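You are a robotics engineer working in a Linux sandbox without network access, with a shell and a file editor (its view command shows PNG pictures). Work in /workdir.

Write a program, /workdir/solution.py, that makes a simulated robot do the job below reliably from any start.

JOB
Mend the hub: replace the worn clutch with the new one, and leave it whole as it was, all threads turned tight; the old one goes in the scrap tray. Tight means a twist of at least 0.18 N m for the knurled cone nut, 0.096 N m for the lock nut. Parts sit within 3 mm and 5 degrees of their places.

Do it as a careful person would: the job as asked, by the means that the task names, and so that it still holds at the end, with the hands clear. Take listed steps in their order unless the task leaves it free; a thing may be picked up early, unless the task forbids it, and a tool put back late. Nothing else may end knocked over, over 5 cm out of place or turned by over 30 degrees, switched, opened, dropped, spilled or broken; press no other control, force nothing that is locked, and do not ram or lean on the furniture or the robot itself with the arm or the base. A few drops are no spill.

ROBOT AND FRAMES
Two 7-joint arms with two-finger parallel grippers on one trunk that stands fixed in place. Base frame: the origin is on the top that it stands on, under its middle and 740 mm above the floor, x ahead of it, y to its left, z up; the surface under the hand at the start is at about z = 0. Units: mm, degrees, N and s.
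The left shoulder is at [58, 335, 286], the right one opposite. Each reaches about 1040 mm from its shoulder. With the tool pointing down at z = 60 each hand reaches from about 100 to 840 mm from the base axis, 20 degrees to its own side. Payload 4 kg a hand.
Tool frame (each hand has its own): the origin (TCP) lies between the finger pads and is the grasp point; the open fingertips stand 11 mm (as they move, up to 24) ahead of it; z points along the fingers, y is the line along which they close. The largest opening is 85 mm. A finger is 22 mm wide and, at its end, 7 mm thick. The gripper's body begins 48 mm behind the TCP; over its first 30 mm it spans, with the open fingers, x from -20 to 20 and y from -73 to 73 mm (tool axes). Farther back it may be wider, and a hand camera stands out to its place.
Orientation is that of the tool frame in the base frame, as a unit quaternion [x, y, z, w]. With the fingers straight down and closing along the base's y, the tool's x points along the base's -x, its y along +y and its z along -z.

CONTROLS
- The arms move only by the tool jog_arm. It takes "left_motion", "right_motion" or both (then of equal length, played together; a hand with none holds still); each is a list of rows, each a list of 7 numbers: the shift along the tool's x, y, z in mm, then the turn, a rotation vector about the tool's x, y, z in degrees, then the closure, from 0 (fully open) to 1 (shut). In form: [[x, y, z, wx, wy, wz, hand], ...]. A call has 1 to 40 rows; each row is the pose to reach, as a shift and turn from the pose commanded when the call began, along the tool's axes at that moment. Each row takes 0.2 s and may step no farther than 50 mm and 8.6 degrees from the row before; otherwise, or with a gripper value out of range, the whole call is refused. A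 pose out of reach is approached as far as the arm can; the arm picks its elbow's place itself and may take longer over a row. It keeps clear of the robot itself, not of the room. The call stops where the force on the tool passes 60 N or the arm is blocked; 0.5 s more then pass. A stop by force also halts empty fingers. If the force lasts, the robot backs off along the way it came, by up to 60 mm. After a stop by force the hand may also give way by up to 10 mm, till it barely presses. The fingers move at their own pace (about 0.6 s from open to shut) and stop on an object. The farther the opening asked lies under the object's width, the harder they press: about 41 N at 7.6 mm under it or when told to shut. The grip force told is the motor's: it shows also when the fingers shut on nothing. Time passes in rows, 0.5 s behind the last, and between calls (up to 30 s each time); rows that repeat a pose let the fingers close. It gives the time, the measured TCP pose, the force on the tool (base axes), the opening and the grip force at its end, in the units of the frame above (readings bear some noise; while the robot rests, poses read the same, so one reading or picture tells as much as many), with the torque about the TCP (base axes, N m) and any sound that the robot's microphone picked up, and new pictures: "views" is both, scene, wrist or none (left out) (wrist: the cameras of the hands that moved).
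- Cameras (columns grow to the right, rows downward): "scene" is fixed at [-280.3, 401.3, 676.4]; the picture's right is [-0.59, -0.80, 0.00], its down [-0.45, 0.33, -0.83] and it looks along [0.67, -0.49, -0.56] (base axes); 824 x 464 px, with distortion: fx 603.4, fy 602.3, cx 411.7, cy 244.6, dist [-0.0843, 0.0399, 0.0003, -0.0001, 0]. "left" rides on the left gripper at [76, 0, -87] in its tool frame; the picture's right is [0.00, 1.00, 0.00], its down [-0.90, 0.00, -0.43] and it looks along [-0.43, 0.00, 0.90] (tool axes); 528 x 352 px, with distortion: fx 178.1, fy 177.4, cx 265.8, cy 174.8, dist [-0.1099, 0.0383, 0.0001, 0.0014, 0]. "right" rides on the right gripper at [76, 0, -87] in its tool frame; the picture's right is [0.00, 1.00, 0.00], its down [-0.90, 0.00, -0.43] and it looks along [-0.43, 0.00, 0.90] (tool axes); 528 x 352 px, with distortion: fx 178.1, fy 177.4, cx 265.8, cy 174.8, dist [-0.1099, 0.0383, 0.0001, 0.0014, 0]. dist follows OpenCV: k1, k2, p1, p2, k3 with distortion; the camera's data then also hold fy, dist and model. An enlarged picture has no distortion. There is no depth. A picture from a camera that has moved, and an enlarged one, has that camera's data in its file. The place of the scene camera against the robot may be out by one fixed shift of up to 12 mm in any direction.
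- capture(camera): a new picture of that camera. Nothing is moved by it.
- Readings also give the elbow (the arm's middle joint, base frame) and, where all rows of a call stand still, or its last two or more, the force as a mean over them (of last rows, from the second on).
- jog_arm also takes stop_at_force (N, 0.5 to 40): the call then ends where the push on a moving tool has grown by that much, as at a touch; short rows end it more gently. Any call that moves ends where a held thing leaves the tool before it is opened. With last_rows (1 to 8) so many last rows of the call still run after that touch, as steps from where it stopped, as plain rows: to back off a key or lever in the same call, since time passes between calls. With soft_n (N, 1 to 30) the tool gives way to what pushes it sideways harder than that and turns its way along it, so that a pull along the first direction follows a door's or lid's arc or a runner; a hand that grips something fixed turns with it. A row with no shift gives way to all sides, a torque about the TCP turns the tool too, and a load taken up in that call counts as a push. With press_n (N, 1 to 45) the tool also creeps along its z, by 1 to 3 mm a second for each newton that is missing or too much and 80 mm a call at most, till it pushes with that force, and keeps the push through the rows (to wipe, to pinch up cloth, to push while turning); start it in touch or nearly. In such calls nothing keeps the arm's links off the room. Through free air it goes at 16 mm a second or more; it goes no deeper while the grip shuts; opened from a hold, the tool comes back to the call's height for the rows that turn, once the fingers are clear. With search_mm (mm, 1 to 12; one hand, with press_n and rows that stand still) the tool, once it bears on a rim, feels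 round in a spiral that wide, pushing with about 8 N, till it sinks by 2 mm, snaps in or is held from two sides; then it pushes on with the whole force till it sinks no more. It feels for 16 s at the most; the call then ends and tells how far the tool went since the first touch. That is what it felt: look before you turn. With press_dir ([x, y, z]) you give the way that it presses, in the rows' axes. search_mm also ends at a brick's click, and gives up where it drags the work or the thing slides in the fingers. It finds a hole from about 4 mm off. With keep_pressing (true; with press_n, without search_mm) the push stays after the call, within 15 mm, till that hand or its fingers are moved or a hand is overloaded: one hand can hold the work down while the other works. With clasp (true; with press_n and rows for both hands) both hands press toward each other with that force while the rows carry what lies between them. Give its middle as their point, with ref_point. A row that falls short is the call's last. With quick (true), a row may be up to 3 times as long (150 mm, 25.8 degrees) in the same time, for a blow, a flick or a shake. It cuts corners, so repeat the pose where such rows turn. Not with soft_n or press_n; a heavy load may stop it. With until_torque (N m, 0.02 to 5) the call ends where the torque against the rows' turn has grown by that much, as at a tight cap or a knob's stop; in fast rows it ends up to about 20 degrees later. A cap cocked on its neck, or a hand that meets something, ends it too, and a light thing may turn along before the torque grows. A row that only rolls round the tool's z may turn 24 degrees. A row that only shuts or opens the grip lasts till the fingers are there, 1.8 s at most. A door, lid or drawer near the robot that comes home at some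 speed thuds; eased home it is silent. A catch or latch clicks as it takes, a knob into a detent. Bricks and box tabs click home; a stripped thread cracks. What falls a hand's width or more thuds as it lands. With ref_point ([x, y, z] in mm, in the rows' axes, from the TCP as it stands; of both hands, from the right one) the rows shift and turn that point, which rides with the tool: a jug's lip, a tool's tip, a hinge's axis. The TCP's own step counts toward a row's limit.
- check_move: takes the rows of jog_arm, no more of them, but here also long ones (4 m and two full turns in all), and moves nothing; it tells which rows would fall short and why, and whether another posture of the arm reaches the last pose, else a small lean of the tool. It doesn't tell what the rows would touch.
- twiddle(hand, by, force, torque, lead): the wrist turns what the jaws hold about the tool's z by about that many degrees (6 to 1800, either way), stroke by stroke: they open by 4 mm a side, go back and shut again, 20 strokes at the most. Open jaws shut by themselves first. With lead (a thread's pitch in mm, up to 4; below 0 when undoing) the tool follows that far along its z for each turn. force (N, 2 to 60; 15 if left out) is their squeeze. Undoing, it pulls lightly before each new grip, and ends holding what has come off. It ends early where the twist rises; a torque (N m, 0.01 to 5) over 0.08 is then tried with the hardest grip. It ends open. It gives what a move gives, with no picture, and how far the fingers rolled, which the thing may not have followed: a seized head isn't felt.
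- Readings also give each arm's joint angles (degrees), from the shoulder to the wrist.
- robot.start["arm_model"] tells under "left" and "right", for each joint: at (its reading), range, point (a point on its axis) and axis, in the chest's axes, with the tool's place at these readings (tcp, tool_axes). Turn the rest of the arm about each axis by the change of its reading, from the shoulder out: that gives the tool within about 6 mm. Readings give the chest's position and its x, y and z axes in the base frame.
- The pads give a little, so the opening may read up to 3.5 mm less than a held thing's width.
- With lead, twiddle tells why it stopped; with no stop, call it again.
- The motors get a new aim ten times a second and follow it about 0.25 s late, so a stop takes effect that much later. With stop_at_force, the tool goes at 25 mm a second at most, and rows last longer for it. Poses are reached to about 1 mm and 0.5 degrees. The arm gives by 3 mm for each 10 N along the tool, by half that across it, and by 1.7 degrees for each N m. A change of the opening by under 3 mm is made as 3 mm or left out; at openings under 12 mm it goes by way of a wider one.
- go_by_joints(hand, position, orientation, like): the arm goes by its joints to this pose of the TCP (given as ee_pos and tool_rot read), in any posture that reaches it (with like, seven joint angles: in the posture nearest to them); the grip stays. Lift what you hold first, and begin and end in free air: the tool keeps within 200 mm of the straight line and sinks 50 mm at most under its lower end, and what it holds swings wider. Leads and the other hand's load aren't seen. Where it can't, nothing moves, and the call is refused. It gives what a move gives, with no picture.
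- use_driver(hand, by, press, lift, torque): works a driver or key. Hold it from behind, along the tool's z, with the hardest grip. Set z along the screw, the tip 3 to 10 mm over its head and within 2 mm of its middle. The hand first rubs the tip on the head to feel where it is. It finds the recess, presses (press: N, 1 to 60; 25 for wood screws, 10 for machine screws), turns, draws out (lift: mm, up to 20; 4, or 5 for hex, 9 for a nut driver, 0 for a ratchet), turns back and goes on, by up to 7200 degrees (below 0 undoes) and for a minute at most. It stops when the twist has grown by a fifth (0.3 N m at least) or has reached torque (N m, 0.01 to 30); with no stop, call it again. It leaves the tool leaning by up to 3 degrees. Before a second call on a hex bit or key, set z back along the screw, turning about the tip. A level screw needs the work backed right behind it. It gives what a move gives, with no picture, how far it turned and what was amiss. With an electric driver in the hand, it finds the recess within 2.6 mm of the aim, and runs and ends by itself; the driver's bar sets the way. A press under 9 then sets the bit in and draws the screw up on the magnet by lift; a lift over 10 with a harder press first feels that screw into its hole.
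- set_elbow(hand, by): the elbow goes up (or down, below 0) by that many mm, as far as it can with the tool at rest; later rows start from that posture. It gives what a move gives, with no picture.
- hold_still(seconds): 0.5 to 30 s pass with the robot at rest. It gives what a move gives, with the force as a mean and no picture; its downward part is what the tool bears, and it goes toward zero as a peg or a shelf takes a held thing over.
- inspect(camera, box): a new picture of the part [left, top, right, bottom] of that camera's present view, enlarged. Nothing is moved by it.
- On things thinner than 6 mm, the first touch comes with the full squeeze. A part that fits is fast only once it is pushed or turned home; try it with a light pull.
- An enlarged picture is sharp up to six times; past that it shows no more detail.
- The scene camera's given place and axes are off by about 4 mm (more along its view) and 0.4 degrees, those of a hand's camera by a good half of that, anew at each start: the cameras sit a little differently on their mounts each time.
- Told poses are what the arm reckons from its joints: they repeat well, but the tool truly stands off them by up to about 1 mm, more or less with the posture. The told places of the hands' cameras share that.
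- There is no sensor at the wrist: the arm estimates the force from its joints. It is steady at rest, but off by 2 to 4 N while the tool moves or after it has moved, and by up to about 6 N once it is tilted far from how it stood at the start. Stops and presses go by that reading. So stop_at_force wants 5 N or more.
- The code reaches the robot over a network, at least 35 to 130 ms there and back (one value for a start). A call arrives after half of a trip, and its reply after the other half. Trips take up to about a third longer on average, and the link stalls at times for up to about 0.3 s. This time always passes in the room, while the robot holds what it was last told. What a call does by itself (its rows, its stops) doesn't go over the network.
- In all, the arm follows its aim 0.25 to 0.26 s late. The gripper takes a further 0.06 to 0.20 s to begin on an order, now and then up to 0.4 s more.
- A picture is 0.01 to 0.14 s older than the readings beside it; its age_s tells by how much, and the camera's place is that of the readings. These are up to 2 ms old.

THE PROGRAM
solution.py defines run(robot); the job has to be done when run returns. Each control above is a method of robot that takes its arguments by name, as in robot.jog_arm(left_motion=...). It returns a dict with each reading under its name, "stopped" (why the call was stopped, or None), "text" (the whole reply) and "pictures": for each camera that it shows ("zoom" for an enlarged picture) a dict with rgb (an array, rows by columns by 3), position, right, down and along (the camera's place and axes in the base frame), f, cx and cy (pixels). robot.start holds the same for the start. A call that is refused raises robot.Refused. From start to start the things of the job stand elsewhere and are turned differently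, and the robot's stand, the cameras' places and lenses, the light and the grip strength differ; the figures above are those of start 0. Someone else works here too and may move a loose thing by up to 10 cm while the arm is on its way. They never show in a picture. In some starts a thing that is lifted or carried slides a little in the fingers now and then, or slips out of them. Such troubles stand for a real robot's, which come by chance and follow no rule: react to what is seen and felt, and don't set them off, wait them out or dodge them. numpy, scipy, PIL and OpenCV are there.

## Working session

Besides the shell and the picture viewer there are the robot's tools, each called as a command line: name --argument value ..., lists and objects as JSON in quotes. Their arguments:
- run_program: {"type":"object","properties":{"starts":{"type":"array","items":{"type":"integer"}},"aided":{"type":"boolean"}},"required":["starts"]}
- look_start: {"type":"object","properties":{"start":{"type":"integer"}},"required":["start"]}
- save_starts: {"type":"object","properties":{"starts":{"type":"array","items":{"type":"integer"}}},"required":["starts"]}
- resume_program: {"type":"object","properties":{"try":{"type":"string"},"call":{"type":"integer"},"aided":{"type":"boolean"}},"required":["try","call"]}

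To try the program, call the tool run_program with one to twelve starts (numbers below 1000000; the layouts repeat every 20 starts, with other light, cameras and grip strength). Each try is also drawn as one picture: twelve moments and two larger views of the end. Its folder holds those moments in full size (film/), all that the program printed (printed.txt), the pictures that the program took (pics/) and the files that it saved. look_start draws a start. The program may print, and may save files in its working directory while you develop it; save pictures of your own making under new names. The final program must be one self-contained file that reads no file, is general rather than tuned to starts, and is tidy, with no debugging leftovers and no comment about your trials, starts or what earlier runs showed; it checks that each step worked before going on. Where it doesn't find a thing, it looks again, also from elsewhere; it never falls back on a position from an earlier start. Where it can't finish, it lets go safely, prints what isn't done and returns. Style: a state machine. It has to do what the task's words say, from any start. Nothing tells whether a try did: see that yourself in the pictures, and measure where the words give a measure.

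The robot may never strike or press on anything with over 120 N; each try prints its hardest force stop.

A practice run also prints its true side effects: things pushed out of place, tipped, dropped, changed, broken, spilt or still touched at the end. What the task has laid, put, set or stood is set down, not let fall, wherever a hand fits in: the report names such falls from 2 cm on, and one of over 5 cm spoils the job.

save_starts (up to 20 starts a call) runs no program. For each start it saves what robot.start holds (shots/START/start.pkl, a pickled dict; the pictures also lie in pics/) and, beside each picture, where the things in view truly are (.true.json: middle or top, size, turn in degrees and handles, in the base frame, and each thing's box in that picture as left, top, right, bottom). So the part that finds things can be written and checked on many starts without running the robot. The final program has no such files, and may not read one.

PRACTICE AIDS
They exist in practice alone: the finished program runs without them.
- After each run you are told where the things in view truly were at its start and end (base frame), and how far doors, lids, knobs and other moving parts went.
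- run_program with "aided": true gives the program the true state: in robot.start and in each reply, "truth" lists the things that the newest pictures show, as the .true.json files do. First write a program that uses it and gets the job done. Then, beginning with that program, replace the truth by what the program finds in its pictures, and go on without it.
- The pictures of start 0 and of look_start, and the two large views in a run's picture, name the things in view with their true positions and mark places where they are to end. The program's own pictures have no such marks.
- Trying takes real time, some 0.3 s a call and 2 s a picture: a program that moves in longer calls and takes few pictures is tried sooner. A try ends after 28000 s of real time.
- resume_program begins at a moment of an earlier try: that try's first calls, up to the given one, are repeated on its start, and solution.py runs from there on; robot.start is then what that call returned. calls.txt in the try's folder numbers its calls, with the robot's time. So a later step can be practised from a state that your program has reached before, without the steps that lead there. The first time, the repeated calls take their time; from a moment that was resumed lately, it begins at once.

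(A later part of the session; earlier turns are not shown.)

View /workdir/pics/a.png

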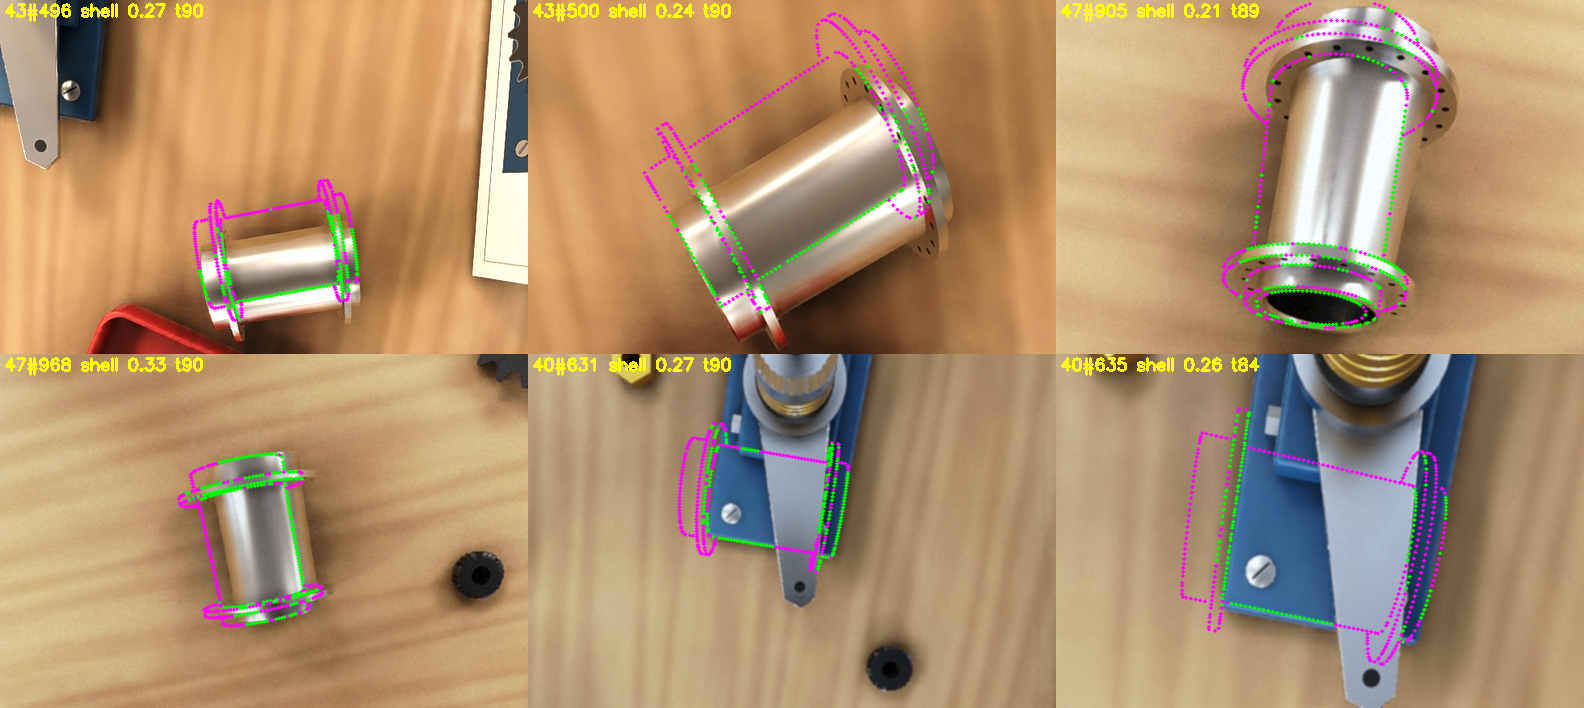

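```bash
cd /workdir && wc -l dev/src/*.py && cat dev/build.sh
```

```text
  117 dev/src/00_head.py
  109 dev/src/10_view.py
  197 dev/src/20_fit.py
  135 dev/src/25_parts.py
   66 dev/src/30_table.py
  228 dev/src/40_arm.py
  323 dev/src/50_bench.py
  499 dev/src/60_job.py
 1674 total
#!/bin/bash
# build.sh            -> clean solution.py ; build.sh dev ["python to set _CFG"] -> with hooks
cd /workdir; cat dev/src/*.py > solution.py
[ "$1" = dev ] && python3 - "$2" >> solution.py <<'P'
import sys; print(open('dev/hooks.py').read().replace('#CFG', sys.argv[1]))
P
python3 -c "import ast;ast.parse(open('solution.py').read())"; python3 -m pyflakes solution.py 2>/dev/null; wc -l solution.py
```

```bash
cd /workdir && cat dev/src/00_head.py dev/src/10_view.py
```

```text
"""Mend the coaster hub: swap its worn clutch for the new one and scrap the old.

The job is a state machine (class Job). Lengths are in mm, angles in degrees, forces in N.
"""
from contextlib import suppress
from dataclasses import dataclass, replace
from itertools import product

import cv2
import numpy as np
from scipy import ndimage
from scipy.optimize import least_squares
from scipy.spatial.transform import Rotation

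UP = np.array([0.0, 0.0, 1.0])


class Trouble(Exception):
    """A step went wrong; the job may still go on."""


# ---------------------------------------------------------------- geometry

def wrap(angle, period=360.0):
    return (angle + period / 2) % period - period / 2


def heading(angle):
    angle = np.radians(angle)
    return np.stack([np.cos(angle), np.sin(angle), 0 * angle], -1)


def unit(vectors):
    return vectors / np.maximum(np.linalg.norm(vectors, axis=-1, keepdims=True), 1e-9)


def bearing(vector):
    return np.degrees(np.arctan2(vector[1], vector[0]))


def angle_between(a, b):
    return float(np.degrees(np.arccos(np.clip(unit(a) @ unit(b), -1, 1))))


def turn(rotvec):
    return Rotation.from_rotvec(np.array(rotvec, float), degrees=True).as_matrix()


def rotvec_of(matrix):
    return Rotation.from_matrix(matrix).as_rotvec(degrees=True)


def at(xy, z):
    return np.array([xy[0], xy[1], z], float)


def distance(a, b):
    """The distance between two places as seen from above."""
    return float(np.hypot(a[0] - b[0], a[1] - b[1]))


def pointing_down(yaw, lean=0.0):
    """Tool axes with the camera toward `yaw` and the wrist leaning away from it by `lean`."""
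    return np.column_stack([heading(yaw), heading(yaw - 90), -UP]) @ turn([0, lean, 0])


def yaw_of(tool):
    return bearing(tool[:, 1]) + 90


@dataclass
class Pose:
    """A frame: its origin and its axes as columns."""
    pos: np.ndarray
    rot: np.ndarray

    def __mul__(self, inner):
        return Pose(self.pos + self.rot @ inner.pos, self.rot @ inner.rot)

    def inverse(self):
        return Pose(-self.rot.T @ self.pos, self.rot.T)

    def place(self, points):
        return self.pos + np.asarray(points, float) @ self.rot.T

    def shifted(self, shift):
        return Pose(self.pos + shift, self.rot)

    def varied(self, change):
        """Shifted and turned in its own axes by six numbers."""
        return self * Pose(np.array(change[:3], float), turn(change[3:]))

    @property
    def axis(self):
        return self.rot[:, 2]

    @property
    def spin(self):
        return bearing(self.rot[:, 0])

    @property
    def tilt(self):
        return angle_between(self.axis, UP)

    @property
    def on_end(self):
        return abs(self.axis[2]) > 0.95

    def near(self, other, shift, angle):
        return (np.linalg.norm(self.pos - other.pos) < shift
                and np.linalg.norm(rotvec_of(self.rot.T @ other.rot)) < angle)


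def upright(xy, z=0.0, spin=0.0):
    return Pose(at(xy, z), turn([0, 0, spin]))


# ---------------------------------------------------------------- pictures

class View:
    """A picture with its camera. `mount` corrects the told place of the camera."""

    def __init__(self, picture, mount=None):
        self.rgb = np.asarray(picture["rgb"])
        self.size = np.array(self.rgb.shape[1::-1])
        self.focal = np.array([picture["f"], picture.get("fy", picture["f"])])
        self.centre = np.array([picture["cx"], picture["cy"]])
        self.dist = picture.get("dist")
        axes = np.column_stack([picture["right"], picture["down"], picture["along"]])
        self.told = Pose(np.array(picture["position"], float), Rotation.from_matrix(axes).as_matrix())
        self.pose = self.told if mount is None else self.told * mount
        self.covered = np.zeros(self.rgb.shape[:2], np.uint8)
        self.tensors = {}

    def pixels(self, points):
        """Where points of the base frame show; far outside the picture if they don't."""
        return self.project((np.asarray(points, float) - self.pose.pos) @ self.pose.rot)

    def project(self, local):
        flat = local[..., :2] / np.maximum(local[..., 2:], 1.0)
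        if self.dist is not None:
            k1, k2, p1, p2, k3 = self.dist
            flat = np.clip(flat, -4, 4)
            x, y = flat[..., 0], flat[..., 1]
            r2 = x * x + y * y
            gain = 1 + r2 * (k1 + r2 * (k2 + r2 * k3))
            flat = np.stack([x * gain + 2 * p1 * x * y + p2 * (r2 + 2 * x * x),
                             y * gain + 2 * p2 * x * y + p1 * (r2 + 2 * y * y)], -1)
        return flat * self.focal + self.centre

    def shows(self, points, border=0):
        pixels = self.pixels(points)
        return np.all((pixels >= border) & (pixels <= self.size - 1 - border), axis=-1)

    def read(self, layer, points):
        """A layer of the picture where the points show; zero outside."""
        return sample(layer, self.pixels(points))

    def scale(self, point):
        """Pixels per mm at a point."""
        return self.focal[0] / max((point - self.pose.pos) @ self.pose.axis, 1.0)

    def cover(self, corners):
        """Mark the pixels behind a convex body as of no use."""
        hull = cv2.convexHull(np.clip(self.pixels(corners), -1e4, 1e4).astype(np.int32))
        cv2.fillConvexPoly(self.covered, hull, 1)

    def tensor(self, blur):
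        """Per pixel the squared colour gradient: its size, and its way as a doubled angle."""
        if blur not in self.tensors:
            shade = cv2.GaussianBlur(np.log(self.rgb.astype(np.float32) + 30), (0, 0), blur)
            gx, gy = (cv2.Sobel(shade, cv2.CV_32F, *way) * blur / 8 for way in ((1, 0), (0, 1)))
            self.tensors[blur] = np.dstack([(gx * gx + gy * gy).sum(2), (gx * gx - gy * gy).sum(2),
                                            (2 * gx * gy).sum(2)])
        return self.tensors[blur]


def sample(layer, pixels):
    grid = np.clip(pixels, -1e4, 1e4).astype(np.float32)
    grid = grid.reshape(grid.shape[0], -1, 2)
    values = cv2.remap(layer.astype(np.float32, copy=False), grid, None, cv2.INTER_LINEAR)
    return values.reshape(pixels.shape[:-1] + layer.shape[2:])


def disc(radius):
    reach = int(np.ceil(radius))
    return (np.hypot(*np.mgrid[-reach:reach + 1, -reach:reach + 1]) <= radius).astype(np.uint8)


def change(before, view):
    """Per pixel, how much two pictures from the same place differ."""
    old, new = (np.log(cv2.GaussianBlur(each.rgb.astype(np.float32), (0, 0), 0.8) + 20) for each in (before, view))
    new -= np.median(new - old, axis=(0, 1))
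    return np.maximum(np.maximum(new - cv2.dilate(old, disc(1.5)), cv2.erode(old, disc(1.5)) - new).max(axis=2), 0)


class Colours:
    """A picture's pixels sorted by colour, judged against the wood of the table in it.

    `odd` is what stands out from its surroundings and, given a picture from `before`, is new.
    """

    def __init__(self, view, before=None):
        rgb = cv2.GaussianBlur(view.rgb.astype(np.float32), (0, 0), 0.8) + 6
        red, green, blue = np.log(rgb).transpose(2, 0, 1)
        self.light = (red + green) / 2
        self.warmth = self.light - blue
        self.redness = red - green
        ground = np.stack(np.meshgrid(np.arange(80, 520, 8.0), np.arange(-400, 300, 8.0), [0.0]), -1)[:, :, 0]
        seen = view.read(np.dstack([self.light, self.warmth, self.redness]), ground)[view.shows(ground)]
        woody = seen[(seen[:, 0] > 4.2) & (seen[:, 1] > 0.25) & (seen[:, 2] < 0.5)]
        light, warmth, redness = np.median(woody, axis=0) if len(woody) > 30 else (5.1, 0.5, 0.2)
        self.light = self.light - light
        self.warmth = self.warmth - warmth
        self.redness = self.redness - redness
        self.wood = ((self.warmth > -0.45 * warmth) & (self.warmth < 0.5) & (self.light > -0.75)
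                     & (np.abs(self.redness - 0.3 * self.warmth) < 0.11))
        self.red = (self.redness > 0.45) & (self.warmth < 0.5)
        self.blue = (self.redness < -0.45) & (self.warmth < -0.7)
        self.black = self.light < -0.9
        around = np.log(cv2.medianBlur(view.rgb, 41).astype(np.float32) + 6)
        self.odd = np.minimum(np.linalg.norm(np.log(rgb) - around, axis=2) / 0.6, 1) * ~(self.red | self.blue)
        if before is not None:
            self.odd = np.minimum(self.odd, change(before, view) / 0.3)
```

```bash
cd /workdir && cat dev/src/20_fit.py
```

```text
# ---------------------------------------------------------------- shapes and their edges in pictures

SURE_MATCH, GOOD_MATCH, FAIR_MATCH = 0.45, 0.3, 0.22


@dataclass(frozen=True)
class Section:
    """A slice of a turned part; `sides` is 6 for a hexagon, more for teeth, 0 if it is round.

    A flat, or a gap between teeth, faces along x.
    """
    bottom: float
    top: float
    radius: float
    taper: float = 0.0
    sides: int = 0
    ribbed: bool = False

    def radius_at(self, height, angle):
        radius = self.radius + self.taper * (height - self.bottom)
        if not self.sides:
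            return radius + 0 * angle
        off = np.abs(wrap(angle, 360 / self.sides))
        if self.sides == 6:
            return radius / np.cos(np.radians(off))
        return radius * np.interp(off * self.sides / 180, [0.0, 0.22, 0.87], [0.835, 0.845, 1.0])

    def rim(self, height):
        count = 12 * self.sides or 12 * round(2 + self.radius / 4)
        angles = (np.arange(count) + 0.5) * 360 / count
        before, after = (self.radius_at(height, a)[:, None] * heading(a) for a in (angles - 0.1, angles + 0.1))
        return (before + after) / 2 + height * UP, unit(after - before)

    def lines(self, eye):
        """The edges that run along it: a hexagon's corners, or where the sight from `eye` grazes it, and ribs."""
        cosine = self.radius_at(eye[2], 0.0) / max(np.hypot(eye[0], eye[1]), 1e-6)
        graze = np.degrees(np.arccos(np.clip(cosine, -1, 1)))
        if self.sides:
            angles = np.arange(30, 360, 60) if self.sides == 6 else []
        else:
            angles = [bearing(eye) + side * graze for side in (-1, 1) if abs(cosine) < 1]
            angles += [bearing(eye) + off for off in range(-165, 180, 30) if self.ribbed and abs(off) < graze - 25]
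        heights = np.arange(self.bottom + 1, self.top - 0.5, 1.5)[:, None]
        return [(self.radius_at(heights, angle) * heading(angle) + heights * UP,
                 0 * heights + unit(UP + self.taper * heading(angle))) for angle in angles]


class Shape:
    """A turned part standing on its foot, given by sections of its outside and of its bore."""

    def __init__(self, outside, bore=()):
        self.outside, self.bore = outside, bore
        self.height = max(section.top for section in outside)
        self.radius = max(section.radius for section in outside)
        self.sides = max(section.sides for section in outside)
        self.rims = list({(height, round(section.radius_at(height, 0.0), 1)): section.rim(height)
                          for section in (*outside, *bore) for height in (section.bottom, section.top)}.values())
        self.corners = np.concatenate([points for points, _ in self.rims])
        self.middle = self.height / 2 * UP
        self.size = np.linalg.norm(self.corners - self.middle, axis=1).max()
        self.reach = max(25, 0.8 * self.size)

    def resting(self, place, rot):
        """The pose with these axes in which it touches the level of `place`, its middle right above."""
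        return Pose(place - at(rot @ self.middle, (self.corners @ rot[2]).min()), rot)

    def floor(self, pose):
        """The level on which it rests at that pose."""
        return max(pose.place(self.corners)[:, 2].min(), 0.0)

    def contains(self, points):
        height, radius = points[..., 2], np.hypot(points[..., 0], points[..., 1])
        angle = np.degrees(np.arctan2(points[..., 1], points[..., 0]))
        inside = np.zeros(height.shape, bool)
        for section in self.outside:
            inside |= ((height >= section.bottom) & (height <= section.top)
                       & (radius < section.radius_at(height, angle) - 0.05))
        for section in self.bore:
            inside &= ((height < section.bottom) | (height > section.top)
                       | (radius > section.radius_at(height, angle) + 0.05))
        return inside

    def hides(self, points, eye):
        steps = np.concatenate([np.arange(0.4, 6, 0.8), np.arange(7, 90, 2.0)])
        return self.contains(points[:, None] + unit(eye - points)[:, None] * steps[:, None]).any(axis=1)

    def edges(self, eye):
        """Points and tangents of the rims and outlines that show from `eye`."""
        lines = self.rims + [line for section in self.outside for line in section.lines(eye)]
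        points, tangents = (np.concatenate(arrays) for arrays in zip(*lines))
        shown = ~self.hides(points, eye)
        return points[shown], tangents[shown]


class Sighting:
    """The edges that a shape should show in a view. `blinds` are other (shape, pose) in the way."""

    def __init__(self, view, shape, pose, blinds=()):
        self.view = view
        points, tangents = shape.edges(pose.inverse().place(view.pose.pos))
        placed = pose.place(points)
        shown = view.shows(placed, 3) & (view.read(view.covered, placed) == 0)
        for other, where in blinds:
            back = where.inverse()
            shown &= ~other.hides(back.place(placed), back.place(view.pose.pos))
        cells = np.round(view.pixels(placed[shown]) / (1.3 * view.scale(pose.pos)))
        kept = np.flatnonzero(shown)[np.unique(cells @ [1, 1e4], return_index=True)[1]]
        self.points, self.tangents = points[kept], tangents[kept]

    def pixels(self, pose):
        return self.view.pixels(pose.place(self.points))

    def normals(self, pose):
        along = unit(self.view.pixels(pose.place(self.points + 0.1 * self.tangents)) - self.pixels(pose))
        return along[:, ::-1] * [1, -1]

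    def response(self, pixels, normals, blur):
        """The gradient across each edge, and how clearly it is an edge of that way (up to 1)."""
        size, first, second = np.moveaxis(sample(self.view.tensor(blur), pixels), -1, 0)
        nx, ny = normals.T
        aligned = first * (nx * nx - ny * ny) + second * 2 * nx * ny
        return np.sqrt(np.maximum(size + aligned, 0) / 2), aligned / (size + 0.03 ** 2)

    def scores(self, pose, shifts, blur):
        """How well the edges match with the pose shifted by each of `shifts`."""
        if len(self.points) < 12:
            return np.zeros(len(shifts))
        pixels = self.view.pixels(pose.place(self.points) + shifts[:, None])
        normals = self.normals(pose)
        return agreement(self.response(pixels, normals, blur)[1], normals)

    def match(self, pose, reach):
        """The nearest edge of the picture for each point: its pixel, normal and clearness."""
        pixels, normals = self.pixels(pose), self.normals(pose)
        offsets = np.arange(-reach - 0.5, reach + 0.6, 0.5)
        across, clear = self.response(pixels + offsets[:, None, None] * normals, normals, 1.0)
        before, middle, after = across[:-2], across[1:-1], across[2:]
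        merit = ((middle > before) & (middle >= after)) * np.clip(clear[1:-1], 0, 1)
        best = np.argmax(merit * middle ** 0.3 * np.exp(-(offsets[1:-1, None] / reach) ** 2), axis=0)
        before, middle, after, merit = (a[best, np.arange(len(best))] for a in (before, middle, after, merit))
        offset = offsets[1:-1][best] + 0.25 * (after - before) / np.maximum(2 * middle - before - after, 1e-9)
        return pixels + np.where(merit > 0, offset, 0)[:, None] * normals, normals, merit


def agreement(matches, normals):
    """The mean of the edge points' matches, less what comes only from edges of one direction."""
    ways = (normals @ [1, 1j]) ** 2
    return matches.mean(axis=-1) - np.abs(matches @ (ways - ways.mean())) / len(ways)


def spots(reach, step):
    """Level shifts on a grid within a circle."""
    line = np.arange(-np.ceil(reach / step), np.ceil(reach / step) + 1) * step
    grid = np.stack(np.meshgrid(line, line, [0.0]), -1).reshape(-1, 3)
    return grid[np.linalg.norm(grid, axis=1) <= reach + step / 2]


def search(view, shape, guesses, reach, blinds=()):
    """The guessed poses, each shifted on the level to where it matches best; the best first."""
    scale = view.scale(guesses[0].pos)
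    blur = max(1.0, round(scale * min(1.0, shape.radius / 15)) * 0.5)
    shifts = spots(reach, 1.6 * blur / scale)
    scores = [Sighting(view, shape, guess, blinds).scores(guess, shifts, blur) for guess in guesses]
    return [guesses[k].shifted(shifts[scores[k].argmax()]) for k in np.argsort(-np.max(scores, axis=1))]


def spins(shape, pose):
    """The pose turned about its axis in steps, if it has corners."""
    count = 0 if not shape.sides else 4 if pose.on_end else 1
    return [pose.varied([0, 0, 0, 0, 0, 180 / shape.sides * k / count]) for k in range(-count, count)] or [pose]


def refine(view, shape, guess, spread, blinds=(), axes=np.eye(3)):
    """The pose near `guess` that fits best, and its match. `spread`: how far off three shifts and turns may be."""
    sighting, middle = Sighting(view, shape, guess, blinds), guess.place(shape.middle)
    if len(sighting.points) < 12:
        return guess, 0.0

    def pose(numbers):
        rot = turn(axes @ numbers[3:])
        return Pose(middle + axes @ numbers[:3] + rot @ (guess.pos - middle), rot @ guess.rot)

    def misses(numbers):
        return ((sighting.pixels(pose(numbers)) - targets) * normals).sum(axis=1)

    best, stiffness = np.zeros(6), np.array(spread, float) ** -2
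    for reach in (6, 4, 2.5, 2):
        targets, normals, merits = sighting.match(pose(best), reach)
        miss, step = misses(best), np.zeros(6)
        slopes = np.column_stack([(misses(best + 0.01 * way) - miss) / 0.01 for way in np.eye(6)])
        for _ in range(6):
            weighted = slopes.T * 0.1 * merits / (1 + ((miss + slopes @ step) / (0.35 * reach)) ** 2)
            step = -np.linalg.solve(weighted @ slopes + np.diag(stiffness), weighted @ miss + stiffness * best)
        best = best + step
    return pose(best), float(agreement(merits * np.exp(-(misses(best) / 1.5) ** 2), normals))
```

```bash
cd /workdir && cat dev/src/25_parts.py dev/src/30_table.py
```

```text
# ---------------------------------------------------------------- the hand and the hub's parts

FULL_OPENING = 85.0
CAMERA = np.array([76.0, 0.0, -87.0])
LEAN_BACK, LEAN_ON, LEAN_FAR = -32.0, 45.0, 72.0


def fingertip(width):
    """How far the fingertips stand ahead of the TCP; the fingers swing on 57 mm links."""
    return np.sqrt(57.15 ** 2 - (width / 2 - 5.5) ** 2) - 33.15


def hand_balls(width):
    """Balls (x, y, z, radius) in the tool frame that fill the hand and the wrist."""
    half = width / 2
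    fingers = [(x, side * y, z, radius) for side in (-1, 1) for x, y, z, radius in (
        (-6, half + 4, fingertip(width) - 6, 6), (6, half + 4, fingertip(width) - 6, 6),
        (0, half + 6, -5, 13), (0, half + 12, -25, 18), (0, 0.5 * half + 28, -60, 26))]
    wrist = [(0, 0, z, 46) for z in range(-100, -330, -45)]
    return np.array(fingers + wrist + [(*CAMERA, 28), (45, 0, -120, 35), (45, 0, -175, 35)], float)


def above(floor, tool, width):
    """The tool's pose, raised as far as it takes to keep the fingertips off that level."""
    lowest = tool.place([(x, 0, fingertip(width)) for x in (-11, 11)])[:, 2].min()
    return tool.shifted(max(floor + 1.5 - lowest, 0) * UP)


@dataclass(frozen=True)
class Grip:
    """A way to hold a part: `point` of the tool lies on its axis, `height` from its foot."""
    width: float
    height: float
    lean: float = 0.0
    point: tuple = (0.0, 0.0, 0.0)

    @property
    def opening(self):
        return min(self.width + 18, FULL_OPENING)

    def tool(self, pose, yaw):
        rot = pointing_down(yaw, self.lean)
        return Pose(pose.place(self.height * UP) - rot @ self.point, rot)

    def matches(self, hold):
        """Whether a part that has this pose in the tool is held this way."""
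        return (np.linalg.norm(hold.place(self.height * UP) - self.point) < 7
                and angle_between(hold.axis, pointing_down(0, self.lean)[2]) < 10)


def pinch(width, height, lean):
    """A grip with the fingertips, for a part that is only to be put down again."""
    return Grip(width, height, lean, (0, 0, fingertip(width) - 8))


@dataclass(frozen=True, eq=False)
class Part:
    """A loose part of the hub.

    seat: the height of its foot in the hub. grip: how it is held to go on or come off.
    waists: the width and height at which it can be pinched when upright, on its side, and upside down.
    tilts: those at which it may come to rest on a table.
    """
    name: str
    shape: Shape
    seat: float
    grip: Grip
    waists: tuple
    tilts: tuple

    @property
    def opening(self):
        return min(2 * self.shape.radius + 17, FULL_OPENING)

    def ways_to_take(self, pose):
        """Grips with their yaws: that for the hub, those that help it up, then those that only move it."""
        waist, length = self.waists[round(pose.tilt / 90)], self.shape.height
        if pose.on_end:
            yaws = pose.spin + 90 + np.arange(0, 360, 360 / (self.shape.sides or 36))
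            ways = [(self.grip, yaws)] if pose.tilt < 90 else []
            return ways + [(pinch(*waist, lean), yaws) for lean in (LEAN_BACK, LEAN_ON, 0)]
        ahead, back = bearing(pose.axis), bearing(-pose.axis)
        ways = [(pinch(*waist, LEAN_BACK), [ahead]), (pinch(*waist, LEAN_ON), [back]), (pinch(*waist, 0), [ahead, back])]
        if pose.tilt < 60:
            return [(replace(self.grip, lean=pose.tilt), [back]), (replace(self.grip, lean=LEAN_BACK), [ahead])] + ways
        return ways + [(pinch(length, length / 2, lean), [ahead + 90, back + 90]) for lean in (0, LEAN_BACK, LEAN_ON)]

    def leans_to_rest(self, hold):
        """The hand's leans at which it may be let go from this hold, the most upright first.

        It rights itself from a small tilt. A disc can't lie on its side, so it is stood on its rim to topple.
        """
        if abs(hold.axis[1]) > 0.7:
            return [0.0]
        standing, leans = np.degrees(np.arctan2(hold.axis[0], -hold.axis[2])), []
        for tilt, most in ((0, LEAN_ON), (90, LEAN_ON) if 90 in self.tilts else (60, LEAN_FAR), (180, LEAN_ON)):
            leans += [np.clip(lean, LEAN_BACK, most) for lean in (wrap(standing - tilt), wrap(standing + tilt))
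                      if LEAN_BACK - 22 < lean < most + 22]
        return list(dict.fromkeys(np.round(leans, 3))) or [0.0]


AXLE_TOP = 154.0
AXLE = Shape([Section(0, AXLE_TOP - 1.5, 4.5), Section(AXLE_TOP - 1.5, AXLE_TOP, 4.5, taper=-1)])
PITCH = 1.0
THREAD = 6 * 360.0

LOCK_NUT = Part(
    "lock nut", Shape([Section(0, 10, 9.5, sides=6)], [Section(0, 10, 5.0)]),
    seat=140, grip=Grip(18.9, 25.8), waists=((18.9, 5), (20.5, 5), (18.9, 5)), tilts=(0, 90))
CONE_NUT = Part(
    "cone nut", Shape([Section(0, 1.5, 9.25), Section(1.5, 12, 12.5)], [Section(0, 12, 5.0)]),
    seat=128, grip=Grip(24.8, 25.8), waists=3 * ((24.8, 6),), tilts=(0, 90, 180))
SPROCKET = Part(
    "sprocket", Shape([Section(0, 15, 12.75), Section(15, 18.5, 21), Section(18.5, 21.5, 38.6, sides=18),
                       Section(21.5, 31.6, 17.5)], [Section(0, 31.6, 5.5)]),
    seat=96, grip=Grip(34.9, 46.5), waists=3 * ((75.5, 20),), tilts=(0, 36, 180))
SHELL = Part(
    "shell", Shape([Section(0, 6, 22.5), Section(6, 9, 30.5), Section(9, 61, 21.5), Section(61, 64, 30.5),
                    Section(64, 73.6, 22.5)],
                   [Section(0, 58, 18.5), Section(58, 72.5, 13.5), Section(72.5, 73.6, 13.5, taper=1)]),
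    seat=37, grip=Grip(44.9, 87.5), waists=((60.5, 62.5), (43.2, 31), (60.5, 7.5)), tilts=(0, 90, 180))
# The axle is too long for the hand to reach a clutch from straight above, so the hand leans.
NEW_CLUTCH, WORN_CLUTCH = (Part(
    name, Shape([Section(0, 1.1, 15.3, taper=1), Section(1.1, 14, 16.4), Section(14, 24, 16.4, taper, ribbed=ribbed)],
                [Section(0, 1.4, 6.8, taper=-1), Section(1.4, 24, 5.4)]),
    seat=67, grip=Grip(31.6, 10, lean=35, point=(-4.5, 0, 19)), waists=3 * ((31.6, 7),), tilts=(0, 90, 106, 180))
    for name, taper, ribbed in (("new clutch", -0.32, True), ("worn clutch", -0.44, False)))
SPROCKET_LEDGE = 21.5
NUTS = (CONE_NUT, LOCK_NUT)
MENDED = (NEW_CLUTCH, SHELL, SPROCKET, CONE_NUT, LOCK_NUT)

TRAY_SIZE, TRAY_RIM, TRAY_FLOOR = np.array([110, 130]), 28.0, 4.0
TRAY_WALL = [(*(TRAY_SIZE / 2 * (x, y)), 0) for x, y in product(np.linspace(-1, 1, 9), repeat=2) if 1 in (abs(x), abs(y))]


# ---------------------------------------------------------------- the table

class Table:
    """What stands on the table, carved out of pictures: space seen against bare wood is empty."""
    CELL = 10.0
    XS, YS, ZS = np.arange(-200, 800, CELL), np.arange(-600, 550, CELL), np.arange(0, 290, CELL)
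    GROUND = np.stack(np.meshgrid(XS, YS, [0.0], indexing="ij"), -1)[:, :, 0]

    def __init__(self):
        self.space = np.stack(np.meshgrid(self.XS, self.YS, self.ZS, indexing="ij"), -1)
        self.empty = np.zeros(self.space.shape[:3], bool)
        x, y = self.GROUND[..., 0], np.abs(self.GROUND[..., 1])
        mast = np.select([(x <= 20) & (y <= 20), (x <= 70) & (y <= 30), np.hypot(x, y) <= 50], [500.0, 115.0, 85.0])
        self.lowest, self.highest = mast, np.full(mast.shape, np.inf)
        self.views = []
        self.heights = self.room = None

    def add(self, view, before=None):
        colours = Colours(view, before)
        self.views.append((view, colours))
        labels, _ = ndimage.label(cv2.morphologyEx(colours.wood.astype(np.uint8), cv2.MORPH_OPEN, disc(2)))
        large = np.bincount(labels.ravel()) > 400
        large[0] = False
        self.empty |= view.read(large[labels], self.space) > 0.9
        self.rebuild()

    def bound(self, cells, lowest=0.0, highest=np.inf):
        """Overrule the pictures on how high these cells are."""
        self.lowest[cells] = np.maximum(self.lowest[cells], lowest)
        self.highest[cells] = np.minimum(self.highest[cells], highest)
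        self.rebuild()

    def rebuild(self):
        carved = np.cumprod(~self.empty, axis=2).sum(axis=2) * self.CELL
        self.heights = np.maximum(np.minimum(carved, self.highest), self.lowest)
        solid = np.arange(0, 600, self.CELL) < self.heights[..., None]
        self.room = ndimage.distance_transform_edt(~solid) * self.CELL - self.CELL / 2

    def within(self, xy, radius):
        return np.hypot(self.GROUND[..., 0] - xy[0], self.GROUND[..., 1] - xy[1]) <= radius

    def evidence(self, colour, height, since=0, until=None):
        """Per cell, the share of the views that show this colour at that height over it."""
        points, views = self.GROUND + height * UP, self.views[since:until]
        votes = sum(view.read(getattr(colours, colour) * (view.covered == 0), points) for view, colours in views)
        return votes / np.maximum(sum(view.read(view.covered == 0, points) for view, _ in views), 2.5)

    def peaks(self, scores, apart, least):
        """The places of the highest scores, best first."""
        scores = scores.copy()
        while scores.max() > least:
            place = self.GROUND[np.unravel_index(scores.argmax(), scores.shape)]
            scores[self.within(place, apart)] = least
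            yield place

    def clearance(self, points, posts=(), slack=0.0):
        """How far points are from `posts`, each (x, y, radius, top), and from the map's things less `slack`."""
        cells = (points - [self.XS[0], self.YS[0], 0]) / self.CELL
        room = ndimage.map_coordinates(self.room, np.moveaxis(cells, -1, 0), order=1, mode="nearest") + slack
        if len(posts):
            posts, points = np.array(posts), points[..., None, :]
            aside = np.linalg.norm(points[..., :2] - posts[:, :2], axis=-1) - posts[:, 2]
            room = np.minimum(room, np.hypot(aside.clip(0), (points[..., 2] - posts[:, 3]).clip(0)).min(axis=-1))
        return room
```

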